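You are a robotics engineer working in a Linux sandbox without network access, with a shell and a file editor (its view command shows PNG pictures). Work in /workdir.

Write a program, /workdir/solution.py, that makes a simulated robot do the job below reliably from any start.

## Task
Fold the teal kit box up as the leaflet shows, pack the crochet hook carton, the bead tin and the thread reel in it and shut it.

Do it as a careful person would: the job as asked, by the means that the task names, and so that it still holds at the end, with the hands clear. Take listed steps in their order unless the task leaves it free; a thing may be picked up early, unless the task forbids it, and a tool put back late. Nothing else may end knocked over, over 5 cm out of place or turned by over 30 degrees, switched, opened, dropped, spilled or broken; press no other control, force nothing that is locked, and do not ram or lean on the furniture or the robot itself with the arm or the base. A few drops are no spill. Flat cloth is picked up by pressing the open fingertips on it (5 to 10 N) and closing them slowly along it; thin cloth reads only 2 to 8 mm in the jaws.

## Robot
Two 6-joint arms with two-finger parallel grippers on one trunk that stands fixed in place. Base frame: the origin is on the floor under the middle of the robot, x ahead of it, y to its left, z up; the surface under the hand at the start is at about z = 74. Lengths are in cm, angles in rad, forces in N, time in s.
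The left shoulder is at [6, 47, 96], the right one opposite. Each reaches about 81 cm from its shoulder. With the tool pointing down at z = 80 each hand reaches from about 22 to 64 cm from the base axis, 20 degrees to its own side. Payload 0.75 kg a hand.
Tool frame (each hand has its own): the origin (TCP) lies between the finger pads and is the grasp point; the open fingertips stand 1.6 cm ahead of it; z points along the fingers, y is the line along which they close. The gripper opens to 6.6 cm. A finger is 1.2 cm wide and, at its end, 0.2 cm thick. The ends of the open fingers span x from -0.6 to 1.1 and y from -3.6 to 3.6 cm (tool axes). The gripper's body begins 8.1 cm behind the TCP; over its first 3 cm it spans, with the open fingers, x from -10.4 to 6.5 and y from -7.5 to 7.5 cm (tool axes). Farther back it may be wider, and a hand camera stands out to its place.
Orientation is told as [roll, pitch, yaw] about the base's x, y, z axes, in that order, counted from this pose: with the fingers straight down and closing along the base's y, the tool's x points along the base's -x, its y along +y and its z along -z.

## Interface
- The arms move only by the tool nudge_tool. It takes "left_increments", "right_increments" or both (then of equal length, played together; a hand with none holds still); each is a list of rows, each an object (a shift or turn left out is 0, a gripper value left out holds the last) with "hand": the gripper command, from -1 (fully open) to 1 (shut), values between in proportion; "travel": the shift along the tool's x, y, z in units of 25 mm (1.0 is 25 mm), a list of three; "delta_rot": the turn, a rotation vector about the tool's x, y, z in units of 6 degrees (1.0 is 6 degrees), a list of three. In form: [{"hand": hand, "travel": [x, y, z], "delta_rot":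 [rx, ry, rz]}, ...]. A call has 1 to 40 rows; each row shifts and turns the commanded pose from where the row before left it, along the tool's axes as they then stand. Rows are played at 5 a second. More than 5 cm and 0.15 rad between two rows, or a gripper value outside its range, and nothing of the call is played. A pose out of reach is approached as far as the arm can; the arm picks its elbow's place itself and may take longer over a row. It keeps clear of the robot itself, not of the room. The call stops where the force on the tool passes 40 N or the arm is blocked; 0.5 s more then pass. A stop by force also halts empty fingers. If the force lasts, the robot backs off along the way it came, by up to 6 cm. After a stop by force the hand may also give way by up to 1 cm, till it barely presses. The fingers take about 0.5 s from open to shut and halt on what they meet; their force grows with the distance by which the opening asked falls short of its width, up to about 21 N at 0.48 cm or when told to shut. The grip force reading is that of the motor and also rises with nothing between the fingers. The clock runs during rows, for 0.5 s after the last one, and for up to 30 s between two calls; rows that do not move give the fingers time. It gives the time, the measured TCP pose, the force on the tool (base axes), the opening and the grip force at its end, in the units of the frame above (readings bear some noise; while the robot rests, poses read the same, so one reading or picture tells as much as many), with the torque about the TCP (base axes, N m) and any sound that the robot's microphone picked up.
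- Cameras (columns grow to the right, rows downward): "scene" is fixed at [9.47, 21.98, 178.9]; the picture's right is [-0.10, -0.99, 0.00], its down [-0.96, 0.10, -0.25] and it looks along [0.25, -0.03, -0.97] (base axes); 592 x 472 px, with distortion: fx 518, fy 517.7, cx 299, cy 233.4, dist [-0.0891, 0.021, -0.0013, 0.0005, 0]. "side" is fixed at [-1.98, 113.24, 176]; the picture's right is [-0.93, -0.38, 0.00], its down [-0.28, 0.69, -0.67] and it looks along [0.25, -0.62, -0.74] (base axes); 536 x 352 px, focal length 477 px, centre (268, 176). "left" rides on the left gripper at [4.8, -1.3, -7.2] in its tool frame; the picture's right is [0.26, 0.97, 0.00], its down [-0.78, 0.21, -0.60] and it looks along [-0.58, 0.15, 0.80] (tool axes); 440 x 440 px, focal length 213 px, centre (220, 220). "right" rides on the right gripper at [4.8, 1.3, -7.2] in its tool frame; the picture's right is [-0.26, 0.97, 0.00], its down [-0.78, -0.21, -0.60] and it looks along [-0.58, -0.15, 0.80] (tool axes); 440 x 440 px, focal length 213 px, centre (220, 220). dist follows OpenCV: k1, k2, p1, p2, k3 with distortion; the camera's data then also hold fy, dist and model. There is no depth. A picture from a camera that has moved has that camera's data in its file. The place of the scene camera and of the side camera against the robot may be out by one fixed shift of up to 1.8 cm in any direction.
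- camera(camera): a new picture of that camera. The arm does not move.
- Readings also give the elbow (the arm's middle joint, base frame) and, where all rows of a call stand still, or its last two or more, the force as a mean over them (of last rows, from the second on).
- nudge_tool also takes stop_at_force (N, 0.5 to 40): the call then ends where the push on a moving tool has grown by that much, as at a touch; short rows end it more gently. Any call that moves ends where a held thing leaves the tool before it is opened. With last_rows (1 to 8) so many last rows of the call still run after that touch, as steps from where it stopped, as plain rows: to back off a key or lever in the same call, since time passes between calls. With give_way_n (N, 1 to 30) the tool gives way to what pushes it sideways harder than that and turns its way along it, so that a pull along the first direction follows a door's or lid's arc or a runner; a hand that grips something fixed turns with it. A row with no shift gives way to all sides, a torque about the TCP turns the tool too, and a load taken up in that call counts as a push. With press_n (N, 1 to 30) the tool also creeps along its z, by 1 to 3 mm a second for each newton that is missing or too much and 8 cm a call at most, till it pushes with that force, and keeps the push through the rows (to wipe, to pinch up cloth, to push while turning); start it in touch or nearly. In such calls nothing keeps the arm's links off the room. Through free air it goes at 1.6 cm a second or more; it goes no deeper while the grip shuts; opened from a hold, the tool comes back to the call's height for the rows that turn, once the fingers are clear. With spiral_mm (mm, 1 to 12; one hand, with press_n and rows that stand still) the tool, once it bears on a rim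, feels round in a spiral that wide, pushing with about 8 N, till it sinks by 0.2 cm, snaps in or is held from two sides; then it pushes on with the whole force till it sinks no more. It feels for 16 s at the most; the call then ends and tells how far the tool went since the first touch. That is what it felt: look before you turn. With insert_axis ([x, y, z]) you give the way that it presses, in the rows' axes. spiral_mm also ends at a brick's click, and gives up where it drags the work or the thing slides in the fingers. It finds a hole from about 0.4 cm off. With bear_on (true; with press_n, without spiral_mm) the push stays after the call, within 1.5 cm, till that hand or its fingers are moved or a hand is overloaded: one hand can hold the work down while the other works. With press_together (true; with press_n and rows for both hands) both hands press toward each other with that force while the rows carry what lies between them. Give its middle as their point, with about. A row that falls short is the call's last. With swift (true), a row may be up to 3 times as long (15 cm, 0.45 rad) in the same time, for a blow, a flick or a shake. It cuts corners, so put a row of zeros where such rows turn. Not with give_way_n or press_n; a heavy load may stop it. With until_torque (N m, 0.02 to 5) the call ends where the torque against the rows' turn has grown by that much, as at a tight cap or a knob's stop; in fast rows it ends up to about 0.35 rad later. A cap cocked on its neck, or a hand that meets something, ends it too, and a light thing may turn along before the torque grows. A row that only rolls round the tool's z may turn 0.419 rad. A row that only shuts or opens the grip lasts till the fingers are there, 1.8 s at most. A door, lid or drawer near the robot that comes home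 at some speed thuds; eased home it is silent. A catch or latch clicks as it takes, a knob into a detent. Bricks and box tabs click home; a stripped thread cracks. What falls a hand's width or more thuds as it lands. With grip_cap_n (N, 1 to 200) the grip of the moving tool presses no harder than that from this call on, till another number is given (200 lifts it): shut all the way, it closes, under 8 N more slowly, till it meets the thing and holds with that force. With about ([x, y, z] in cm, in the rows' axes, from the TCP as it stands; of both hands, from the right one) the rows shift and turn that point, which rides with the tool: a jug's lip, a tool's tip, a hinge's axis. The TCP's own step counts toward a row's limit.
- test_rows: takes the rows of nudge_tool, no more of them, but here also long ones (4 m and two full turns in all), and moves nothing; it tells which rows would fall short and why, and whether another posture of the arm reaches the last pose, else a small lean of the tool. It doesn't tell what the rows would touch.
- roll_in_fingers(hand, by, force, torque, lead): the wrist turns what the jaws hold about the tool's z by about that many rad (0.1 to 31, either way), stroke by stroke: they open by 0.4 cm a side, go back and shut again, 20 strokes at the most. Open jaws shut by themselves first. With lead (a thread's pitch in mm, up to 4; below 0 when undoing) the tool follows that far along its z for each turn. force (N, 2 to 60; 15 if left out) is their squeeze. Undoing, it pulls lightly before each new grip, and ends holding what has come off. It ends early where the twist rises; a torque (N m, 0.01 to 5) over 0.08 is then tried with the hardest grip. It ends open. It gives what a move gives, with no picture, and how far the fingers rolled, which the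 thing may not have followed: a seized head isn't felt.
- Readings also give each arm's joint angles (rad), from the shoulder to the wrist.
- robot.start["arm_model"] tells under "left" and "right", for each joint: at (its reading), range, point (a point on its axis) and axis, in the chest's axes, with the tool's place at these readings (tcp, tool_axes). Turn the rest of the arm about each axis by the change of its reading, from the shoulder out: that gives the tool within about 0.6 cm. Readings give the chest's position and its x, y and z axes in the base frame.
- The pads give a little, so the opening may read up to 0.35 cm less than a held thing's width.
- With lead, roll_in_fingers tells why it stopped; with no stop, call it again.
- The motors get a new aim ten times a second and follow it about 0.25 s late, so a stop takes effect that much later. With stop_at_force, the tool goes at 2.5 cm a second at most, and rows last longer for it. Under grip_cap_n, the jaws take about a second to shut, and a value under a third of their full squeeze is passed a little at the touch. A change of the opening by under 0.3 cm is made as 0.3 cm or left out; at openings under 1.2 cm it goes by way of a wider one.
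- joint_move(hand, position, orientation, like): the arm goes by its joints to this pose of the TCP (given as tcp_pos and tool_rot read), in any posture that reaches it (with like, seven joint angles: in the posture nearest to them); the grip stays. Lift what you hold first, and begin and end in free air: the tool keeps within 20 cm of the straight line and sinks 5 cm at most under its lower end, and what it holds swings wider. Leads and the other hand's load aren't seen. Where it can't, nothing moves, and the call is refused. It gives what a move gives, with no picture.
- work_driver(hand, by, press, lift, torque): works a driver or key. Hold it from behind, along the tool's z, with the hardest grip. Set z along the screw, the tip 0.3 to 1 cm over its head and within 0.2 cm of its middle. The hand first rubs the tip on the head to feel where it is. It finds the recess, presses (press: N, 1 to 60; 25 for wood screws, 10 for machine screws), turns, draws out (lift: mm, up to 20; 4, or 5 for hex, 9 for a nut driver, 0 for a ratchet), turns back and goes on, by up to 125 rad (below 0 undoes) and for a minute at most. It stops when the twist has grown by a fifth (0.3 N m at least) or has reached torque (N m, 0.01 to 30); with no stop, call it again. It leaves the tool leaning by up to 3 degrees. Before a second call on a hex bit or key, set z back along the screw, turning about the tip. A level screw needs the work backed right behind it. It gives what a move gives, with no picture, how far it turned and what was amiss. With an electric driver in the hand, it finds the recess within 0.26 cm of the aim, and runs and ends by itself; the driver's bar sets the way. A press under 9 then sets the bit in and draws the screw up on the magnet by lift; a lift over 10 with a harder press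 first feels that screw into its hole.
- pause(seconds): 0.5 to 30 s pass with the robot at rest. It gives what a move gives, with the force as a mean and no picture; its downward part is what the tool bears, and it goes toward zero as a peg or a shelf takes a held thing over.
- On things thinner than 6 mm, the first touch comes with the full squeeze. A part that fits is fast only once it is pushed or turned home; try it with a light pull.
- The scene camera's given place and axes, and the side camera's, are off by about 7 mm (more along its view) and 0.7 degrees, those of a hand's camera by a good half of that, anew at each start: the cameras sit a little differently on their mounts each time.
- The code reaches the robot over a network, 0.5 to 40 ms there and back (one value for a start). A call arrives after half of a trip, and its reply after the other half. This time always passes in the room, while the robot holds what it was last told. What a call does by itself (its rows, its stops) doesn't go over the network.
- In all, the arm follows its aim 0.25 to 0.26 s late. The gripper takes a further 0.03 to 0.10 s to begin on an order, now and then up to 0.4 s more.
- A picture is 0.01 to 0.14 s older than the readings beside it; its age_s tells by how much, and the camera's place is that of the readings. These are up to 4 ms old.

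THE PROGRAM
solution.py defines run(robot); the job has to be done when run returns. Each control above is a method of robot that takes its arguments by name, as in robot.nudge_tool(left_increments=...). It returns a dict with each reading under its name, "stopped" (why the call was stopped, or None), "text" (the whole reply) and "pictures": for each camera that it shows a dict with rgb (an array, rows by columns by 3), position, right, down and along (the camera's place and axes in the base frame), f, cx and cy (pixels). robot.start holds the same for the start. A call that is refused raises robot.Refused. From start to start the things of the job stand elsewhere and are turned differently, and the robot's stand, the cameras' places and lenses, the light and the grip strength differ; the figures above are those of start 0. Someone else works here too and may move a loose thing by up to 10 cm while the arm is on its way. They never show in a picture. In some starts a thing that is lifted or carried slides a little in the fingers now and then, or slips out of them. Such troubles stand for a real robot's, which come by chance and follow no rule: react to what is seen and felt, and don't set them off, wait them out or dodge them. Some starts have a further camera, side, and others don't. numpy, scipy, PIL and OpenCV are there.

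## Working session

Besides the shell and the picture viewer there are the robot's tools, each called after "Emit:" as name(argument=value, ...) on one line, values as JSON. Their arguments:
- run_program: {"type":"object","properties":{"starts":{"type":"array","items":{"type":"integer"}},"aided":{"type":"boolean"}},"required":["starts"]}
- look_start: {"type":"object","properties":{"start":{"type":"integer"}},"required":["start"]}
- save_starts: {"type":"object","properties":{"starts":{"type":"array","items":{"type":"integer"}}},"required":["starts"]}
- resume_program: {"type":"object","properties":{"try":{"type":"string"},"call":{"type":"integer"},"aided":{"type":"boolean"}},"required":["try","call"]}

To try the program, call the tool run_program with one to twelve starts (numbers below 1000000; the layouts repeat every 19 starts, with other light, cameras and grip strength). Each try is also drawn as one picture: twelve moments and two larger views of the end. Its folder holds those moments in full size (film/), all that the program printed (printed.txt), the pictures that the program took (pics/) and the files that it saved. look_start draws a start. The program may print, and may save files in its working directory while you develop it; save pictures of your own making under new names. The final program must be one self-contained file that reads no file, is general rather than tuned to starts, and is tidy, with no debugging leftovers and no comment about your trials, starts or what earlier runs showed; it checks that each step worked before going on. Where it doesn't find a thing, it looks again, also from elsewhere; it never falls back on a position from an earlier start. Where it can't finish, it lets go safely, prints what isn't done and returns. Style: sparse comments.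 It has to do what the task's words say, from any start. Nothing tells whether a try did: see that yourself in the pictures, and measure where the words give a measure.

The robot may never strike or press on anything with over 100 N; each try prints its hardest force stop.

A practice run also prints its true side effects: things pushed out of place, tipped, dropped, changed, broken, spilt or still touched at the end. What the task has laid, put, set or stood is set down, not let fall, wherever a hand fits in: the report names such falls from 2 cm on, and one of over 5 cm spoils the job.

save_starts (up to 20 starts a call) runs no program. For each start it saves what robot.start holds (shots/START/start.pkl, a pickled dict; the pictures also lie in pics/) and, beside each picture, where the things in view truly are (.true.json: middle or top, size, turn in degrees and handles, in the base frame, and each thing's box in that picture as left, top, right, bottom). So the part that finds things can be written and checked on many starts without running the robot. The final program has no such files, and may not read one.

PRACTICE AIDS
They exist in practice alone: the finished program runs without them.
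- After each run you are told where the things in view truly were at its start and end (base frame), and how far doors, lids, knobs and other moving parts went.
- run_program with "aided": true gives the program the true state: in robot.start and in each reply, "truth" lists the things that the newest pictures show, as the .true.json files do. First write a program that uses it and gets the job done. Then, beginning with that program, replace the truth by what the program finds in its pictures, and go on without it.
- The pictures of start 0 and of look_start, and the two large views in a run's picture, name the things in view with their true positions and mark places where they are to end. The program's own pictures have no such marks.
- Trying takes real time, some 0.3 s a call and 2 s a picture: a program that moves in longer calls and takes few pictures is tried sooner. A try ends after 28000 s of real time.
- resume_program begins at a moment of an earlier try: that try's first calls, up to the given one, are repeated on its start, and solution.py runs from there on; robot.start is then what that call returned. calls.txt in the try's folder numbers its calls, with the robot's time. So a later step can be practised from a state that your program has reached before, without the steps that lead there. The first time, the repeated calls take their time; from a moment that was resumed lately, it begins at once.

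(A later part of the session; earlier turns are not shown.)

View /tmp/m.png

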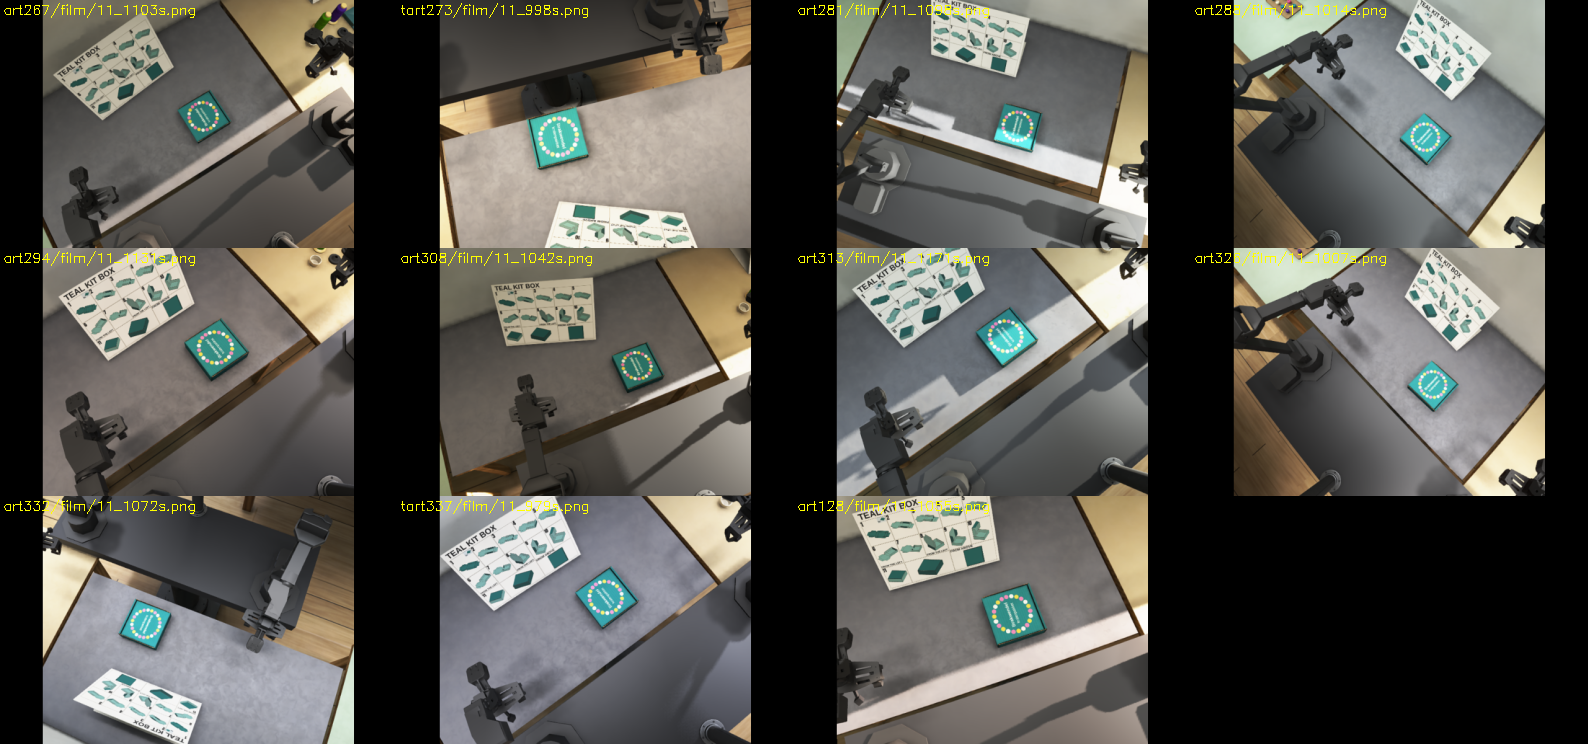

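View /workdir/runs/086_start294/film.png

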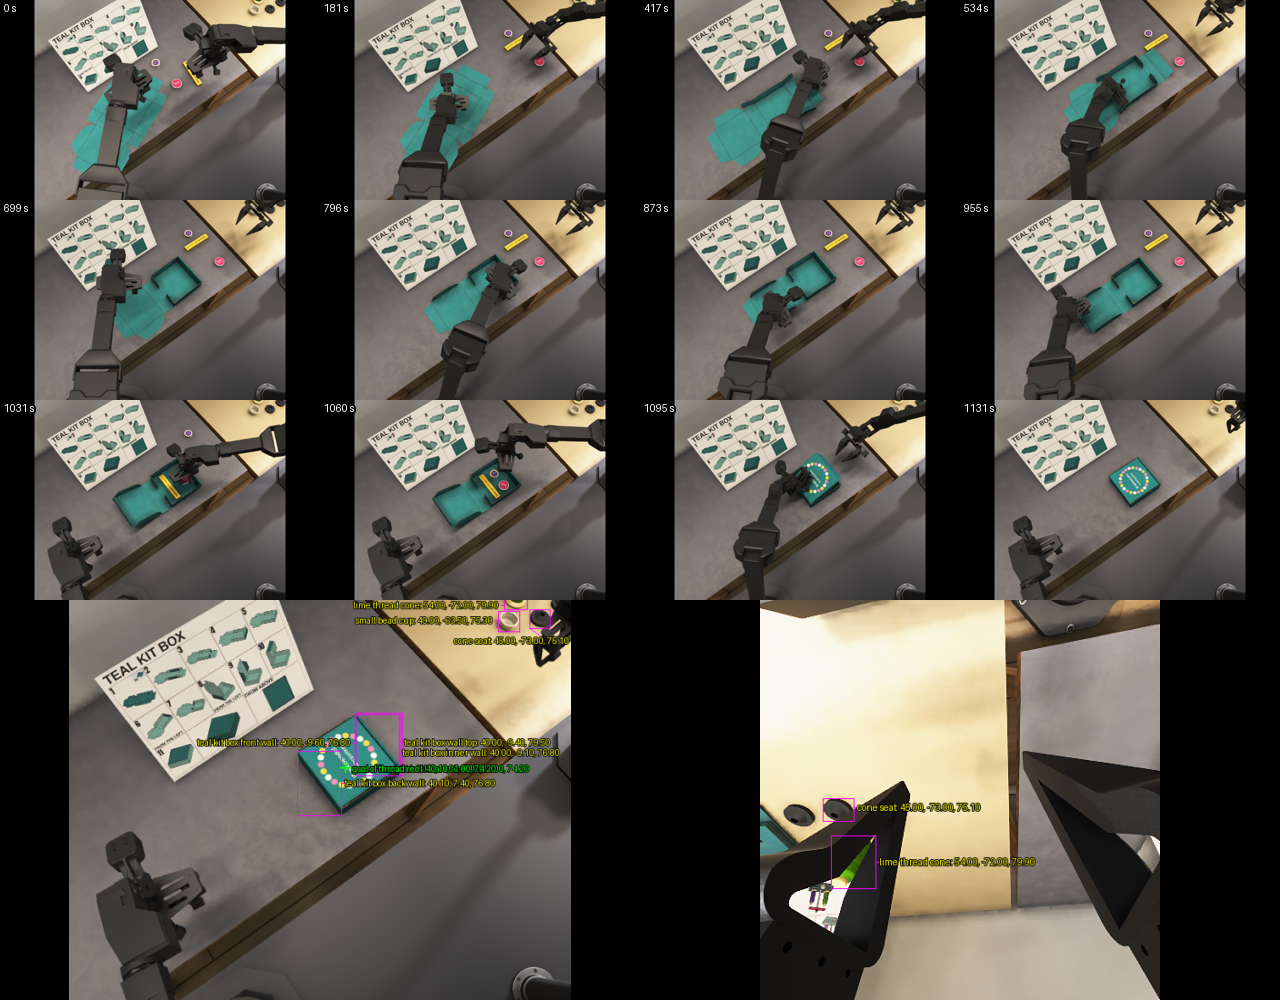

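Emit:
run_program(starts=[133,135,138,139,141,143,144,145,146,149,150,151])

```text
start 133: the program ran to its end; ended at 1055 s after 598 calls; force stops 2, the hardest at 42 N; side effects: none; picture: runs/087_start133/film.png
truly, at the start (base frame, cm): teal kit box middle [35.4, 33.7, 74.1], turned 17.0 degrees; crochet hook carton middle [38.2, -11.5, 74.8], turned -20.0 degrees; teal kit box inside top [35.3, 33.8, 74.2], turned 17.0 degrees; bead tin middle [29.8, -0.2, 74.9], turned -77.0 degrees; thread reel middle [52.9, 10.4, 74.9], turned -125.0 degrees; teal kit box back wall middle [32.0, 44.4, 74.1], turned to -0.0 degrees (shut 90.0, open 0.0); teal kit box right side middle [46.2, 37.1, 74.1], turned to -0.0 degrees (shut 90.0, open 0.0); teal kit box right back ear middle [42.8, 47.7, 74.1], turned to 0.0 degrees (shut 90.0, open 0.0); teal kit box left side middle [24.6, 30.3, 74.1], turned to -0.0 degrees (shut 90.0, open 0.0); teal kit box left front ear middle [27.9, 19.7, 74.1], turned to -0.0 degrees (shut 90.0, open 0.0); teal kit box front wall middle [38.7, 23.0, 74.1], turned to -0.0 degrees (shut 90.0, open 0.0); teal kit box left back ear middle [21.3, 40.9, 74.1], turned to 0.0 degrees (shut 90.0, open 0.0); teal kit box inner wall middle [40.4, 17.5, 74.1], turned to -0.0 degrees (shut 90.0, open 0.0); teal kit box right front ear middle [49.4, 26.4, 74.1], turned to -0.0 degrees (shut 90.0, open 0.0); teal kit box wall top middle [39.6, 20.2, 74.1], turned to -0.0 degrees (shut 90.0, open 0.0); teal kit box lid middle [28.8, 54.7, 74.1], turned to 0.0 degrees (shut 90.0, open 0.0)
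truly, at the end (base frame, cm): teal kit box middle [40.6, -1.8, 74.1], turned 0.0 degrees; crochet hook carton middle [40.1, 1.6, 75.5], turned 0.0 degrees; teal kit box inside top [40.6, -1.7, 74.2], turned 0.0 degrees; bead tin middle [36.7, -4.0, 75.1], turned -122.0 degrees; thread reel middle [44.3, -4.2, 75.1], turned -147.0 degrees; small bead cup middle [44.0, -58.5, 75.3], turned -90.0 degrees; cone seat middle [40.0, -68.0, 75.1], turned -90.0 degrees; lime thread cone middle [49.0, -67.0, 79.9], turned -90.0 degrees; kit box leaflet middle [65.5, 41.2, 87.3], turned -90.0 degrees; cone seat middle [40.0, -77.0, 75.1], turned -90.0 degrees; teal kit box wall top middle [40.6, -10.0, 79.5], turned to 95.1 degrees (shut 90.0, open 0.0); teal kit box left front ear middle [34.9, -10.1, 76.8], turned to 89.6 degrees (shut 90.0, open 0.0); violet thread cone middle [49.0, -77.0, 79.9], turned -90.0 degrees; teal kit box front wall middle [40.6, -10.3, 76.8], turned to 89.5 degrees (shut 90.0, open 0.0); teal kit box inner wall middle [40.6, -9.8, 76.8], turned to 84.2 degrees (shut 90.0, open 0.0); teal kit box lid flap middle [40.6, -9.4, 76.6], turned to 85.8 degrees (shut 90.0, open 0.0)
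truly, parts that move: teal kit box back wall turns from 90 (shut) to 0 (open) degrees: -0 at the start, -8.7 to 90.5 on the way, 87.9 at the end; teal kit box right side turns from 90 (shut) to 0 (open) degrees: -0 at the start, -0 to 158.3 on the way, 89.8 at the end; teal kit box right back ear turns from 90 (shut) to 0 (open) degrees: 0 at the start, -60.7 to 90.2 on the way, 89.5 at the end; teal kit box left side turns from 90 (shut) to 0 (open) degrees: -0 at the start, -0 to 150.9 on the way, 89.8 at the end; teal kit box left front ear turns from 90 (shut) to 0 (open) degrees: -0 at the start, -30.1 to 161.5 on the way, 89.6 at the end; teal kit box front wall turns from 90 (shut) to 0 (open) degrees: -0 at the start, -0.2 to 90.6 on the way, 89.5 at the end; teal kit box left back ear turns from 90 (shut) to 0 (open) degrees: 0 at the start, -30 to 92.8 on the way, 89.5 at the end; teal kit box inner wall turns from 90 (shut) to 0 (open) degrees: -0 at the start, -0.1 to 138.5 on the way, 84.2 at the end

start 135: the program ran to its end; ended at 1137 s after 657 calls; force stops 1, the hardest at 40 N; side effects: none; picture: runs/087_start135/film.png
truly, at the start (base frame, cm): teal kit box middle [46.5, 6.9, 74.1], turned -5.0 degrees; crochet hook carton middle [48.7, -27.4, 74.8], turned 29.0 degrees; teal kit box inside top [46.5, 7.0, 74.2], turned -5.0 degrees; bead tin middle [43.2, -17.1, 74.9], turned -57.0 degrees; thread reel middle [59.7, -13.8, 74.9], turned -64.0 degrees; teal kit box left side middle [35.2, 7.9, 74.1], turned to -0.0 degrees (shut 90.0, open 0.0); teal kit box left back ear middle [36.2, 18.9, 74.1], turned to 0.0 degrees (shut 90.0, open 0.0); teal kit box back wall middle [47.5, 18.0, 74.1], turned to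 -0.0 degrees (shut 90.0, open 0.0); teal kit box left front ear middle [34.3, -3.2, 74.1], turned to -0.0 degrees (shut 90.0, open 0.0); teal kit box left lid wing middle [38.1, 30.0, 74.1], turned to 0.0 degrees (shut 90.0, open 0.0); teal kit box front wall middle [45.6, -4.2, 74.1], turned to -0.0 degrees (shut 90.0, open 0.0); teal kit box lid middle [48.4, 28.8, 74.1], turned to 0.0 degrees (shut 90.0, open 0.0); teal kit box wall top middle [45.3, -7.2, 74.1], turned to -0.0 degrees (shut 90.0, open 0.0); teal kit box right side middle [57.8, 5.9, 74.1], turned to -0.0 degrees (shut 90.0, open 0.0); teal kit box inner wall middle [45.1, -10.0, 74.1], turned to -0.0 degrees (shut 90.0, open 0.0); teal kit box right back ear middle [58.7, 17.0, 74.1], turned to 0.0 degrees (shut 90.0, open 0.0)
truly, at the end (base frame, cm): teal kit box middle [39.8, -0.6, 74.1], turned -2.0 degrees; crochet hook carton middle [39.8, 2.8, 75.0], turned -2.0 degrees; teal kit box inside top [39.8, -0.5, 74.2], turned -2.0 degrees; bead tin middle [36.1, -2.7, 75.1], turned -55.0 degrees; thread reel middle [43.6, -3.1, 75.1], turned -87.0 degrees; teal kit box wall top middle [39.5, -8.9, 79.5], turned to 95.0 degrees (shut 90.0, open 0.0); teal kit box left front ear middle [33.8, -8.7, 76.8], turned to 89.6 degrees (shut 90.0, open 0.0); teal kit box left back ear middle [34.3, 7.8, 76.8], turned to 89.5 degrees (shut 90.0, open 0.0); teal kit box front wall middle [39.5, -9.1, 76.8], turned to 89.5 degrees (shut 90.0, open 0.0); teal kit box inner wall middle [39.5, -8.6, 76.8], turned to 84.2 degrees (shut 90.0, open 0.0); teal kit box lid flap middle [39.5, -8.2, 77.0], turned to 87.1 degrees (shut 90.0, open 0.0); teal kit box back wall middle [40.0, 7.9, 76.8], turned to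 87.8 degrees (shut 90.0, open 0.0); teal kit box right front ear middle [45.2, -9.0, 76.8], turned to 89.6 degrees (shut 90.0, open 0.0)
truly, parts that move: teal kit box left side turns from 90 (shut) to 0 (open) degrees: -0 at the start, -0 to 156.8 on the way, 89.8 at the end; teal kit box left back ear turns from 90 (shut) to 0 (open) degrees: 0 at the start, -55.9 to 91.6 on the way, 89.5 at the end; teal kit box back wall turns from 90 (shut) to 0 (open) degrees: -0 at the start, -9.9 to 90.5 on the way, 87.8 at the end; teal kit box left front ear turns from 90 (shut) to 0 (open) degrees: -0 at the start, -56 to 159.8 on the way, 89.6 at the end; teal kit box left lid wing turns from 90 (shut) to 0 (open) degrees: 0 at the start, 0 to 157.4 on the way, 91.6 at the end; teal kit box front wall turns from 90 (shut) to 0 (open) degrees: -0 at the start, -0.2 to 90.6 on the way, 89.5 at the end; teal kit box lid turns from 90 (shut) to 0 (open) degrees: 0 at the start, -0.2 to 94.3 on the way, 92.7 at the end; teal kit box wall top turns from 90 (shut) to 0 (open) degrees: -0 at the start, -0.1 to 96.3 on the way, 95 at the end

start 138: the program ran to its end; ended at 1074 s after 624 calls; force stops 4, the hardest at 41 N; side effects: none; picture: runs/087_start138/film.png
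truly, at the start (base frame, cm): teal kit box middle [46.8, 6.6, 74.1], turned -1.0 degrees; crochet hook carton middle [41.3, -33.9, 74.8], turned -35.0 degrees; teal kit box inside top [46.8, 6.7, 74.2], turned -1.0 degrees; bead tin middle [33.6, -22.1, 74.9], turned -60.0 degrees; thread reel middle [55.9, -17.4, 74.9], turned -78.0 degrees; teal kit box left side middle [35.5, 6.8, 74.1], turned to -0.0 degrees (shut 90.0, open 0.0); teal kit box left front ear middle [35.3, -4.3, 74.1], turned to -0.0 degrees (shut 90.0, open 0.0); teal kit box left back ear middle [35.7, 17.9, 74.1], turned to 0.0 degrees (shut 90.0, open 0.0); teal kit box front wall middle [46.6, -4.6, 74.1], turned to -0.0 degrees (shut 90.0, open 0.0); teal kit box wall top middle [46.5, -7.5, 74.1], turned to -0.0 degrees (shut 90.0, open 0.0); teal kit box back wall middle [47.0, 17.8, 74.1], turned to -0.0 degrees (shut 90.0, open 0.0); teal kit box inner wall middle [46.4, -10.4, 74.1], turned to -0.0 degrees (shut 90.0, open 0.0); teal kit box right side middle [58.1, 6.4, 74.1], turned to -0.0 degrees (shut 90.0, open 0.0); teal kit box right front ear middle [57.8, -4.8, 74.1], turned to -0.0 degrees (shut 90.0, open 0.0); teal kit box left lid wing middle [36.8, 29.1, 74.1], turned to 0.0 degrees (shut 90.0, open 0.0); teal kit box right back ear middle [58.3, 17.5, 74.1], turned to 0.0 degrees (shut 90.0, open 0.0)
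truly, at the end (base frame, cm): teal kit box middle [39.4, -0.4, 74.1], turned 1.0 degrees; crochet hook carton middle [39.2, 2.9, 75.0], turned 0.0 degrees; teal kit box inside top [39.4, -0.3, 74.2], turned 1.0 degrees; bead tin middle [35.7, -2.5, 75.1], turned -106.0 degrees; thread reel middle [43.1, -2.5, 75.1], turned -33.0 degrees; teal kit box wall top middle [39.6, -8.7, 79.5], turned to 94.9 degrees (shut 90.0, open 0.0); teal kit box left front ear middle [33.9, -8.8, 76.8], turned to 89.6 degrees (shut 90.0, open 0.0); teal kit box front wall middle [39.6, -8.9, 76.8], turned to 89.5 degrees (shut 90.0, open 0.0); teal kit box left back ear middle [33.6, 7.7, 76.8], turned to 89.5 degrees (shut 90.0, open 0.0); teal kit box inner wall middle [39.6, -8.4, 76.8], turned to 84.3 degrees (shut 90.0, open 0.0); teal kit box lid flap middle [39.6, -8.1, 76.7], turned to 85.9 degrees (shut 90.0, open 0.0); teal kit box back wall middle [39.3, 8.1, 76.8], turned to 87.9 degrees (shut 90.0, open 0.0); teal kit box right front ear middle [45.3, -8.6, 76.8], turned to 89.6 degrees (shut 90.0, open 0.0)
truly, parts that move: teal kit box left side turns from 90 (shut) to 0 (open) degrees: -0 at the start, -0 to 157.4 on the way, 89.8 at the end; teal kit box left front ear turns from 90 (shut) to 0 (open) degrees: -0 at the start, -58 to 158.1 on the way, 89.6 at the end; teal kit box left back ear turns from 90 (shut) to 0 (open) degrees: 0 at the start, -57.9 to 90.1 on the way, 89.5 at the end; teal kit box front wall turns from 90 (shut) to 0 (open) degrees: -0 at the start, -0.2 to 90.6 on the way, 89.5 at the end; teal kit box wall top turns from 90 (shut) to 0 (open) degrees: -0 at the start, -0.1 to 96.3 on the way, 94.9 at the end; teal kit box back wall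 turns from 90 (shut) to 0 (open) degrees: -0 at the start, -10.4 to 90.5 on the way, 87.9 at the end; teal kit box inner wall turns from 90 (shut) to 0 (open) degrees: -0 at the start, -0.2 to 130.6 on the way, 84.3 at the end; teal kit box right side turns from 90 (shut) to 0 (open) degrees: -0 at the start, -0 to 151.7 on the way, 89.7 at the end

start 139: the program ran to its end; ended at 1022 s after 606 calls; force stops 0; side effects: none; picture: runs/087_start139/film.png
truly, at the start (base frame, cm): teal kit box middle [38.8, 19.3, 74.1], turned -35.0 degrees; crochet hook carton middle [39.6, -18.6, 74.8], turned -3.0 degrees; teal kit box inside top [38.8, 19.4, 74.2], turned -35.0 degrees; bead tin middle [29.3, -2.3, 74.9], turned -103.0 degrees; thread reel middle [38.6, -4.8, 74.9], turned -60.0 degrees; teal kit box back wall middle [45.1, 28.4, 74.1], turned to -0.0 degrees (shut 90.0, open 0.0); teal kit box left back ear middle [35.9, 34.8, 74.1], turned to 0.0 degrees (shut 90.0, open 0.0); teal kit box left side middle [29.5, 25.7, 74.1], turned to -0.0 degrees (shut 90.0, open 0.0); teal kit box lid middle [51.3, 37.3, 74.1], turned to 0.0 degrees (shut 90.0, open 0.0); teal kit box right back ear middle [54.4, 22.0, 74.1], turned to 0.0 degrees (shut 90.0, open 0.0); teal kit box right side middle [48.1, 12.8, 74.1], turned to -0.0 degrees (shut 90.0, open 0.0); teal kit box left lid wing middle [43.0, 43.6, 74.1], turned to 0.0 degrees (shut 90.0, open 0.0); teal kit box right lid wing middle [60.1, 31.7, 74.1], turned to 0.0 degrees (shut 90.0, open 0.0); teal kit box front wall middle [32.4, 10.1, 74.1], turned to -0.0 degrees (shut 90.0, open 0.0); teal kit box left front ear middle [23.1, 16.6, 74.1], turned to -0.0 degrees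 (shut 90.0, open 0.0); teal kit box inner wall middle [29.1, 5.3, 74.1], turned to -0.0 degrees (shut 90.0, open 0.0)
truly, at the end (base frame, cm): teal kit box middle [38.6, -1.2, 74.1], turned -1.0 degrees; crochet hook carton middle [38.8, 2.0, 75.0], turned -1.0 degrees; teal kit box inside top [38.6, -1.1, 74.2], turned -1.0 degrees; bead tin middle [34.8, -3.6, 75.1], turned -149.0 degrees; thread reel middle [42.4, -3.7, 75.1], turned -39.0 degrees; small bead cup middle [49.0, -68.5, 75.3], turned -90.0 degrees; teal kit box wall top middle [38.5, -9.4, 79.5], turned to 94.8 degrees (shut 90.0, open 0.0); teal kit box left front ear middle [32.8, -9.3, 76.8], turned to 89.6 degrees (shut 90.0, open 0.0); teal kit box front wall middle [38.5, -9.7, 76.8], turned to 89.5 degrees (shut 90.0, open 0.0); teal kit box inner wall middle [38.5, -9.1, 76.8], turned to 84.4 degrees (shut 90.0, open 0.0); teal kit box left back ear middle [33.0, 7.1, 76.8], turned to 89.5 degrees (shut 90.0, open 0.0); teal kit box lid flap middle [38.5, -8.8, 76.6], turned to 85.6 degrees (shut 90.0, open 0.0); cone seat middle [45.0, -78.0, 75.1], turned -90.0 degrees; teal kit box back wall middle [38.7, 7.4, 76.8], turned to 87.9 degrees (shut 90.0, open 0.0); teal kit box right front ear middle [44.2, -9.5, 76.8], turned to 89.6 degrees (shut 90.0, open 0.0); lime thread cone middle [54.0, -77.0, 79.9], turned -90.0 degrees
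truly, parts that move: teal kit box back wall turns from 90 (shut) to 0 (open) degrees: -0 at the start, -15.9 to 90.5 on the way, 87.9 at the end; teal kit box left back ear turns from 90 (shut) to 0 (open) degrees: 0 at the start, -43.5 to 91 on the way, 89.5 at the end; teal kit box left side turns from 90 (shut) to 0 (open) degrees: -0 at the start, -0 to 153.7 on the way, 89.7 at the end; teal kit box lid turns from 90 (shut) to 0 (open) degrees: 0 at the start, -1.6 to 94.3 on the way, 94.3 at the end; teal kit box right back ear turns from 90 (shut) to 0 (open) degrees: 0 at the start, -52.4 to 92.7 on the way, 89.5 at the end; teal kit box right side turns from 90 (shut) to 0 (open) degrees: -0 at the start, -0 to 155.9 on the way, 89.7 at the end; teal kit box left lid wing turns from 90 (shut) to 0 (open) degrees: 0 at the start, 0 to 158.5 on the way, 92.2 at the end; teal kit box right lid wing turns from 90 (shut) to 0 (open) degrees: 0 at the start, 0 to 160.9 on the way, 92.6 at the end

start 141: the program ran to its end; ended at 1043 s after 604 calls; force stops 1, the hardest at 40 N; side effects: none; picture: runs/087_start141/film.png
truly, at the start (base frame, cm): teal kit box middle [44.6, 20.3, 74.1], turned 4.0 degrees; crochet hook carton middle [44.6, -14.8, 74.8], turned -8.0 degrees; teal kit box inside top [44.6, 20.4, 74.2], turned 4.0 degrees; bead tin middle [28.6, -8.7, 74.9], turned -98.0 degrees; thread reel middle [32.6, -1.0, 74.9], turned -67.0 degrees; teal kit box left side middle [33.3, 19.5, 74.1], turned to -0.0 degrees (shut 90.0, open 0.0); teal kit box left back ear middle [32.5, 30.5, 74.1], turned to 0.0 degrees (shut 90.0, open 0.0); teal kit box back wall middle [43.7, 31.5, 74.1], turned to -0.0 degrees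 (shut 90.0, open 0.0); teal kit box left front ear middle [34.2, 8.3, 74.1], turned to -0.0 degrees (shut 90.0, open 0.0); teal kit box front wall middle [45.5, 9.2, 74.1], turned to -0.0 degrees (shut 90.0, open 0.0); teal kit box inner wall middle [45.9, 3.4, 74.1], turned to -0.0 degrees (shut 90.0, open 0.0); teal kit box wall top middle [45.7, 6.3, 74.1], turned to -0.0 degrees (shut 90.0, open 0.0); teal kit box left lid wing middle [32.5, 41.8, 74.1], turned to 0.0 degrees (shut 90.0, open 0.0); teal kit box right side middle [55.9, 21.2, 74.1], turned to -0.0 degrees (shut 90.0, open 0.0); teal kit box lid middle [42.9, 42.2, 74.1], turned to 0.0 degrees (shut 90.0, open 0.0); teal kit box right back ear middle [55.0, 32.3, 74.1], turned to 0.0 degrees (shut 90.0, open 0.0)
truly, at the end (base frame, cm): teal kit box middle [38.8, -1.0, 74.1], turned -1.0 degrees; crochet hook carton middle [38.8, 2.2, 75.0], turned 0.0 degrees; teal kit box inside top [38.8, -0.8, 74.2], turned -1.0 degrees; bead tin middle [35.1, -3.1, 75.1], turned -144.0 degrees; thread reel middle [42.6, -3.1, 75.1], turned -68.0 degrees; small bead cup middle [44.0, -68.5, 75.3], turned -90.0 degrees; teal kit box wall top middle [38.7, -9.2, 79.5], turned to 95.0 degrees (shut 90.0, open 0.0); teal kit box left front ear middle [33.0, -9.1, 76.8], turned to 89.6 degrees (shut 90.0, open 0.0); cone seat middle [40.0, -78.0, 75.1], turned -90.0 degrees; teal kit box front wall middle [38.7, -9.4, 76.8], turned to 89.5 degrees (shut 90.0, open 0.0); lime thread cone middle [49.0, -77.0, 79.9], turned -90.0 degrees; teal kit box left back ear middle [33.2, 7.4, 76.8], turned to 89.5 degrees (shut 90.0, open 0.0); teal kit box inner wall middle [38.7, -8.9, 76.8], turned to 84.2 degrees (shut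 90.0, open 0.0); teal kit box lid flap middle [38.7, -8.6, 76.8], turned to 86.5 degrees (shut 90.0, open 0.0); teal kit box back wall middle [39.0, 7.6, 76.8], turned to 87.8 degrees (shut 90.0, open 0.0); teal kit box right front ear middle [44.4, -9.3, 76.8], turned to 89.6 degrees (shut 90.0, open 0.0)
truly, parts that move: teal kit box left side turns from 90 (shut) to 0 (open) degrees: -0 at the start, -0 to 161 on the way, 89.8 at the end; teal kit box left back ear turns from 90 (shut) to 0 (open) degrees: 0 at the start, -71 to 91 on the way, 89.5 at the end; teal kit box back wall turns from 90 (shut) to 0 (open) degrees: -0 at the start, -8.6 to 90.5 on the way, 87.8 at the end; teal kit box left front ear turns from 90 (shut) to 0 (open) degrees: -0 at the start, -71 to 160.5 on the way, 89.6 at the end; teal kit box front wall turns from 90 (shut) to 0 (open) degrees: -0 at the start, -0.2 to 90.6 on the way, 89.5 at the end; teal kit box inner wall turns from 90 (shut) to 0 (open) degrees: -0 at the start, -0.1 to 137.8 on the way, 84.2 at the end; teal kit box wall top turns from 90 (shut) to 0 (open) degrees: -0 at the start, -0.1 to 96.3 on the way, 95 at the end; teal kit box left lid wing turns from 90 (shut) to 0 (open) degrees: 0 at the start, 0 to 156.4 on the way, 90.6 at the end

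start 143: the program ran to its end; ended at 1002 s after 585 calls; force stops 4, the hardest at 41 N; side effects: none; picture: runs/087_start143/film.png
truly, at the start (base frame, cm): teal kit box middle [47.3, 21.6, 74.1], turned 9.0 degrees; crochet hook carton middle [46.5, -18.3, 74.8], turned -16.0 degrees; teal kit box inside top [47.3, 21.7, 74.2], turned 9.0 degrees; bead tin middle [31.2, -8.3, 74.9], turned -99.0 degrees; thread reel middle [49.9, -4.6, 74.9], turned -127.0 degrees; teal kit box left side middle [36.1, 19.8, 74.1], turned to -0.0 degrees (shut 90.0, open 0.0); teal kit box left front ear middle [37.9, 8.8, 74.1], turned to -0.0 degrees (shut 90.0, open 0.0); teal kit box front wall middle [49.1, 10.6, 74.1], turned to -0.0 degrees (shut 90.0, open 0.0); teal kit box wall top middle [49.5, 7.7, 74.1], turned to -0.0 degrees (shut 90.0, open 0.0); teal kit box inner wall middle [50.0, 4.8, 74.1], turned to -0.0 degrees (shut 90.0, open 0.0); teal kit box left back ear middle [34.4, 30.8, 74.1], turned to 0.0 degrees (shut 90.0, open 0.0); teal kit box back wall middle [45.5, 32.6, 74.1], turned to -0.0 degrees (shut 90.0, open 0.0); teal kit box right side middle [58.5, 23.4, 74.1], turned to -0.0 degrees (shut 90.0, open 0.0); teal kit box right front ear middle [60.2, 12.4, 74.1], turned to -0.0 degrees (shut 90.0, open 0.0); teal kit box right back ear middle [56.7, 34.3, 74.1], turned to 0.0 degrees (shut 90.0, open 0.0); teal kit box left lid wing middle [33.5, 42.0, 74.1], turned to 0.0 degrees (shut 90.0, open 0.0)
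truly, at the end (base frame, cm): teal kit box middle [38.6, 0.0, 74.1], turned -1.0 degrees; crochet hook carton middle [38.7, 2.9, 75.0], turned -1.0 degrees; teal kit box inside top [38.6, 0.1, 74.2], turned -1.0 degrees; bead tin middle [35.1, -2.3, 75.1], turned -123.0 degrees; thread reel middle [42.6, -2.6, 75.1], turned -173.0 degrees; small bead cup middle [44.0, -68.5, 75.3], turned -90.0 degrees; cone seat middle [40.0, -78.0, 75.1], turned -90.0 degrees; teal kit box left back ear middle [32.9, 8.3, 76.8], turned to 89.5 degrees (shut 90.0, open 0.0); teal kit box wall top middle [38.5, -8.3, 79.5], turned to 94.9 degrees (shut 90.0, open 0.0); teal kit box left front ear middle [32.8, -8.2, 76.8], turned to 89.6 degrees (shut 90.0, open 0.0); teal kit box back wall middle [38.7, 8.6, 76.8], turned to 87.9 degrees (shut 90.0, open 0.0); teal kit box front wall middle [38.5, -8.5, 76.8], turned to 89.5 degrees (shut 90.0, open 0.0); teal kit box inner wall middle [38.5, -8.0, 76.8], turned to 84.3 degrees (shut 90.0, open 0.0); teal kit box lid flap middle [38.5, -7.6, 76.6], turned to 85.7 degrees (shut 90.0, open 0.0); teal kit box right back ear middle [44.4, 8.2, 76.8], turned to 89.5 degrees (shut 90.0, open 0.0)
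truly, parts that move: teal kit box left side turns from 90 (shut) to 0 (open) degrees: -0 at the start, -0 to 151.6 on the way, 89.8 at the end; teal kit box left front ear turns from 90 (shut) to 0 (open) degrees: -0 at the start, -34.2 to 159.2 on the way, 89.6 at the end; teal kit box front wall turns from 90 (shut) to 0 (open) degrees: -0 at the start, -0.2 to 90.6 on the way, 89.5 at the end; teal kit box wall top turns from 90 (shut) to 0 (open) degrees: -0 at the start, -0.2 to 96.5 on the way, 94.9 at the end; teal kit box inner wall turns from 90 (shut) to 0 (open) degrees: -0 at the start, -0.2 to 139.4 on the way, 84.3 at the end; teal kit box left back ear turns from 90 (shut) to 0 (open) degrees: 0 at the start, -34.2 to 90.4 on the way, 89.5 at the end; teal kit box back wall turns from 90 (shut) to 0 (open) degrees: -0 at the start, -15 to 90.5 on the way, 87.9 at the end; teal kit box right side turns from 90 (shut) to 0 (open) degrees: -0 at the start, -0 to 161 on the way, 89.8 at the end

start 144: the program ran to its end; ended at 1132 s after 661 calls; force stops 3, the hardest at 40 N; side effects: none; picture: runs/087_start144/film.png
truly, at the start (base frame, cm): teal kit box middle [47.6, 15.3, 74.1], turned 19.0 degrees; crochet hook carton middle [45.4, -16.0, 74.8], turned -11.0 degrees; teal kit box inside top [47.5, 15.4, 74.2], turned 19.0 degrees; bead tin middle [24.9, -7.3, 74.9], turned -88.0 degrees; thread reel middle [39.7, -7.4, 74.9], turned -57.0 degrees; teal kit box left side middle [36.9, 11.6, 74.1], turned to -0.0 degrees (shut 90.0, open 0.0); teal kit box left back ear middle [33.3, 22.1, 74.1], turned to 0.0 degrees (shut 90.0, open 0.0); teal kit box left front ear middle [40.6, 1.1, 74.1], turned to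 -0.0 degrees (shut 90.0, open 0.0); teal kit box back wall middle [43.9, 25.9, 74.1], turned to -0.0 degrees (shut 90.0, open 0.0); teal kit box left lid wing middle [30.4, 33.0, 74.1], turned to 0.0 degrees (shut 90.0, open 0.0); teal kit box front wall middle [51.2, 4.8, 74.1], turned to -0.0 degrees (shut 90.0, open 0.0); teal kit box wall top middle [52.2, 2.0, 74.1], turned to -0.0 degrees (shut 90.0, open 0.0); teal kit box lid middle [40.4, 36.1, 74.1], turned to 0.0 degrees (shut 90.0, open 0.0); teal kit box inner wall middle [53.2, -0.7, 74.1], turned to -0.0 degrees (shut 90.0, open 0.0); teal kit box right side middle [58.3, 19.0, 74.1], turned to -0.0 degrees (shut 90.0, open 0.0); teal kit box right back ear middle [54.6, 29.5, 74.1], turned to 0.0 degrees (shut 90.0, open 0.0)
truly, at the end (base frame, cm): teal kit box middle [39.3, -2.1, 74.1], turned -1.0 degrees; crochet hook carton middle [39.3, 1.2, 75.0], turned -1.0 degrees; teal kit box inside top [39.3, -2.0, 74.2], turned -1.0 degrees; bead tin middle [35.8, -4.4, 75.1], turned -89.0 degrees; thread reel middle [43.1, -4.8, 75.1], turned -123.0 degrees; small bead cup middle [44.0, -68.5, 75.3], turned -90.0 degrees; teal kit box wall top middle [39.2, -10.4, 79.5], turned to 94.9 degrees (shut 90.0, open 0.0); cone seat middle [40.0, -78.0, 75.1], turned -90.0 degrees; teal kit box left front ear middle [33.5, -10.2, 76.8], turned to 89.6 degrees (shut 90.0, open 0.0); lime thread cone middle [49.0, -77.0, 79.9], turned -90.0 degrees; teal kit box front wall middle [39.2, -10.6, 76.8], turned to 89.5 degrees (shut 90.0, open 0.0); teal kit box inner wall middle [39.2, -10.1, 76.8], turned to 84.3 degrees (shut 90.0, open 0.0); teal kit box lid flap middle [39.2, -9.8, 76.6], turned to 86.2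 degrees (shut 90.0, open 0.0); teal kit box right front ear middle [44.8, -10.5, 76.8], turned to 89.6 degrees (shut 90.0, open 0.0); teal kit box left back ear middle [33.8, 6.3, 76.8], turned to 89.5 degrees (shut 90.0, open 0.0); teal kit box back wall middle [39.5, 6.4, 76.8], turned to 88.4 degrees (shut 90.0, open 0.0)
truly, parts that move: teal kit box left side turns from 90 (shut) to 0 (open) degrees: -0 at the start, -0 to 154.2 on the way, 89.7 at the end; teal kit box left back ear turns from 90 (shut) to 0 (open) degrees: 0 at the start, -45.9 to 94.2 on the way, 89.5 at the end; teal kit box left front ear turns from 90 (shut) to 0 (open) degrees: -0 at the start, -45.9 to 159.4 on the way, 89.6 at the end; teal kit box back wall turns from 90 (shut) to 0 (open) degrees: -0 at the start, -16.8 to 90.5 on the way, 88.4 at the end; teal kit box left lid wing turns from 90 (shut) to 0 (open) degrees: 0 at the start, 0 to 158.2 on the way, 91.4 at the end; teal kit box front wall turns from 90 (shut) to 0 (open) degrees: -0 at the start, -0.3 to 90.6 on the way, 89.5 at the end; teal kit box wall top turns from 90 (shut) to 0 (open) degrees: -0 at the start, -0.2 to 96.3 on the way, 94.9 at the end; teal kit box lid turns from 90 (shut) to 0 (open) degrees: 0 at the start, -0.3 to 94.3 on the way, 93.7 at the end

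start 145: the program ran to its end; ended at 1060 s after 632 calls; force stops 3, the hardest at 40 N; side effects: none; picture: runs/087_start145/film.png
truly, at the start (base frame, cm): teal kit box middle [40.7, 21.7, 74.1], turned -30.0 degrees; crochet hook carton middle [37.8, -15.2, 74.8], turned 5.0 degrees; teal kit box inside top [40.8, 21.9, 74.2], turned -30.0 degrees; bead tin middle [33.2, -7.0, 74.9], turned -76.0 degrees; thread reel middle [40.3, -6.9, 74.9], turned -70.0 degrees; teal kit box inner wall middle [32.4, 6.9, 74.1], turned to -0.0 degrees (shut 90.0, open 0.0); teal kit box wall top middle [33.8, 9.5, 74.1], turned to -0.0 degrees (shut 90.0, open 0.0); teal kit box left side middle [30.9, 27.3, 74.1], turned to -0.0 degrees (shut 90.0, open 0.0); teal kit box right front ear middle [45.1, 6.5, 74.1], turned to -0.0 degrees (shut 90.0, open 0.0); teal kit box front wall middle [35.2, 12.0, 74.1], turned to -0.0 degrees (shut 90.0, open 0.0); teal kit box left back ear middle [36.4, 37.0, 74.1], turned to 0.0 degrees (shut 90.0, open 0.0); teal kit box back wall middle [46.2, 31.5, 74.1], turned to -0.0 degrees (shut 90.0, open 0.0); teal kit box left front ear middle [25.4, 17.6, 74.1], turned to -0.0 degrees (shut 90.0, open 0.0); teal kit box right side middle [50.6, 16.2, 74.1], turned to -0.0 degrees (shut 90.0, open 0.0); teal kit box left lid wing middle [42.7, 46.3, 74.1], turned to 0.0 degrees (shut 90.0, open 0.0); teal kit box right back ear middle [56.0, 25.9, 74.1], turned to 0.0 degrees (shut 90.0, open 0.0)
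truly, at the end (base frame, cm): teal kit box middle [39.3, -0.3, 74.1], turned 0.0 degrees; crochet hook carton middle [39.1, 2.8, 75.0], turned -1.0 degrees; teal kit box inside top [39.3, -0.2, 74.2], turned 0.0 degrees; bead tin middle [35.5, -2.5, 75.1], turned -98.0 degrees; thread reel middle [43.1, -2.5, 75.1], turned -49.0 degrees; small bead cup middle [49.0, -68.5, 75.3], turned -90.0 degrees; teal kit box wall top middle [39.3, -8.5, 79.5], turned to 95.1 degrees (shut 90.0, open 0.0); teal kit box left front ear middle [33.7, -8.5, 76.8], turned to 89.6 degrees (shut 90.0, open 0.0); teal kit box front wall middle [39.3, -8.8, 76.8], turned to 89.5 degrees (shut 90.0, open 0.0); teal kit box left back ear middle [33.6, 8.0, 76.8], turned to 89.5 degrees (shut 90.0, open 0.0); teal kit box inner wall middle [39.3, -8.2, 76.8], turned to 84.1 degrees (shut 90.0, open 0.0); teal kit box lid flap middle [39.3, -7.9, 76.6], turned to 85.7 degrees (shut 90.0, open 0.0); cone seat middle [45.0, -78.0, 75.1], turned -90.0 degrees; teal kit box back wall middle [39.4, 8.3, 76.8], turned to 87.9 degrees (shut 90.0, open 0.0); teal kit box right front ear middle [45.0, -8.5, 76.8], turned to 89.6 degrees (shut 90.0, open 0.0); lime thread cone middle [54.0, -77.0, 79.9], turned -90.0 degrees
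truly, parts that move: teal kit box inner wall turns from 90 (shut) to 0 (open) degrees: -0 at the start, -0.1 to 130.4 on the way, 84.1 at the end; teal kit box wall top turns from 90 (shut) to 0 (open) degrees: -0 at the start, -0.1 to 96.2 on the way, 95.1 at the end; teal kit box left side turns from 90 (shut) to 0 (open) degrees: -0 at the start, -0 to 151.2 on the way, 89.8 at the end; teal kit box right front ear turns from 90 (shut) to 0 (open) degrees: -0 at the start, -37.2 to 157.3 on the way, 89.6 at the end; teal kit box front wall turns from 90 (shut) to 0 (open) degrees: -0 at the start, -0.2 to 90.6 on the way, 89.5 at the end; teal kit box left back ear turns from 90 (shut) to 0 (open) degrees: 0 at the start, -32 to 92.1 on the way, 89.5 at the end; teal kit box back wall turns from 90 (shut) to 0 (open) degrees: -0 at the start, -7.5 to 90.5 on the way, 87.9 at the end; teal kit box left front ear turns from 90 (shut) to 0 (open) degrees: -0 at the start, -32.1 to 160.3 on the way, 89.6 at the end

start 146: the program ran to its end; ended at 1347 s after 796 calls; force stops 2, the hardest at 40 N; side effects: none; picture: runs/087_start146/film.png
truly, at the start (base frame, cm): teal kit box middle [36.1, 18.3, 74.1], turned -15.0 degrees; crochet hook carton middle [41.5, -16.4, 74.8], turned 21.0 degrees; teal kit box inside top [36.1, 18.4, 74.2], turned -15.0 degrees; bead tin middle [32.0, -7.1, 74.9], turned -87.0 degrees; thread reel middle [51.9, -3.5, 74.9], turned -118.0 degrees; teal kit box back wall middle [38.9, 29.1, 74.1], turned to 0.0 degrees (shut 90.0, open 0.0); teal kit box right back ear middle [49.8, 26.2, 74.1], turned to 0.0 degrees (shut 90.0, open 0.0); teal kit box right side middle [47.0, 15.5, 74.1], turned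 to 0.0 degrees (shut 90.0, open 0.0); teal kit box left back ear middle [28.0, 31.9, 74.1], turned to 0.0 degrees (shut 90.0, open 0.0); teal kit box left side middle [25.1, 21.2, 74.1], turned to 0.0 degrees (shut 90.0, open 0.0); teal kit box lid middle [41.6, 39.6, 74.1], turned to -0.0 degrees (shut 90.0, open 0.0); teal kit box front wall middle [33.2, 7.5, 74.1], turned to 0.0 degrees (shut 90.0, open 0.0); teal kit box right lid wing middle [51.8, 37.3, 74.1], turned to 0.0 degrees (shut 90.0, open 0.0); teal kit box right front ear middle [44.1, 4.7, 74.1], turned to 0.0 degrees (shut 90.0, open 0.0); teal kit box wall top middle [32.5, 4.7, 74.1], turned to -0.0 degrees (shut 90.0, open 0.0); teal kit box left lid wing middle [31.7, 42.6, 74.1], turned to 0.0 degrees (shut 90.0, open 0.0)
truly, at the end (base frame, cm): teal kit box middle [37.8, -0.9, 74.1], turned 0.0 degrees; crochet hook carton middle [37.9, 2.3, 75.0], turned 0.0 degrees; teal kit box inside top [37.8, -0.8, 74.2], turned 0.0 degrees; bead tin middle [34.4, -3.2, 75.1], turned -111.0 degrees; thread reel middle [41.9, -3.3, 75.1], turned 173.0 degrees; small bead cup middle [44.0, -68.5, 75.3], turned -90.0 degrees; teal kit box wall top middle [37.8, -9.2, 79.5], turned to 95.0 degrees (shut 90.0, open 0.0); teal kit box left front ear middle [32.2, -9.1, 76.8], turned to 89.6 degrees (shut 90.0, open 0.0); cone seat middle [40.0, -78.0, 75.1], turned -90.0 degrees; teal kit box front wall middle [37.8, -9.4, 76.8], turned to 89.5 degrees (shut 90.0, open 0.0); lime thread cone middle [49.0, -77.0, 79.9], turned -90.0 degrees; teal kit box inner wall middle [37.8, -8.9, 76.8], turned to 84.2 degrees (shut 90.0, open 0.0); teal kit box left back ear middle [32.1, 7.3, 76.8], turned to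 89.5 degrees (shut 90.0, open 0.0); teal kit box lid flap middle [37.8, -8.5, 76.6], turned to 85.7 degrees (shut 90.0, open 0.0); teal kit box back wall middle [37.8, 7.7, 76.8], turned to 87.9 degrees (shut 90.0, open 0.0); teal kit box right front ear middle [43.5, -9.1, 76.8], turned to 89.6 degrees (shut 90.0, open 0.0)
truly, parts that move: teal kit box back wall turns from 90 (shut) to 0 (open) degrees: 0 at the start, -10.6 to 90.5 on the way, 87.9 at the end; teal kit box right back ear turns from 90 (shut) to 0 (open) degrees: 0 at the start, -46.4 to 167.7 on the way, 90.6 at the end; teal kit box right side turns from 90 (shut) to 0 (open) degrees: 0 at the start, 0 to 153.5 on the way, 90.3 at the end; teal kit box left back ear turns from 90 (shut) to 0 (open) degrees: 0 at the start, -70.9 to 92.5 on the way, 89.5 at the end; teal kit box left side turns from 90 (shut) to 0 (open) degrees: 0 at the start, 0 to 161 on the way, 89.8 at the end; teal kit box lid turns from 90 (shut) to 0 (open) degrees: -0 at the start, -5.1 to 94.4 on the way, 94.2 at the end; teal kit box front wall turns from 90 (shut) to 0 (open) degrees: 0 at the start, -0.2 to 90.6 on the way, 89.5 at the end; teal kit box right lid wing turns from 90 (shut) to 0 (open) degrees: 0 at the start, 0 to 156.8 on the way, 89.8 at the end

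start 149: the program ran to its end; ended at 1054 s after 612 calls; force stops 1, the hardest at 41 N; side effects: none; picture: runs/087_start149/film.png
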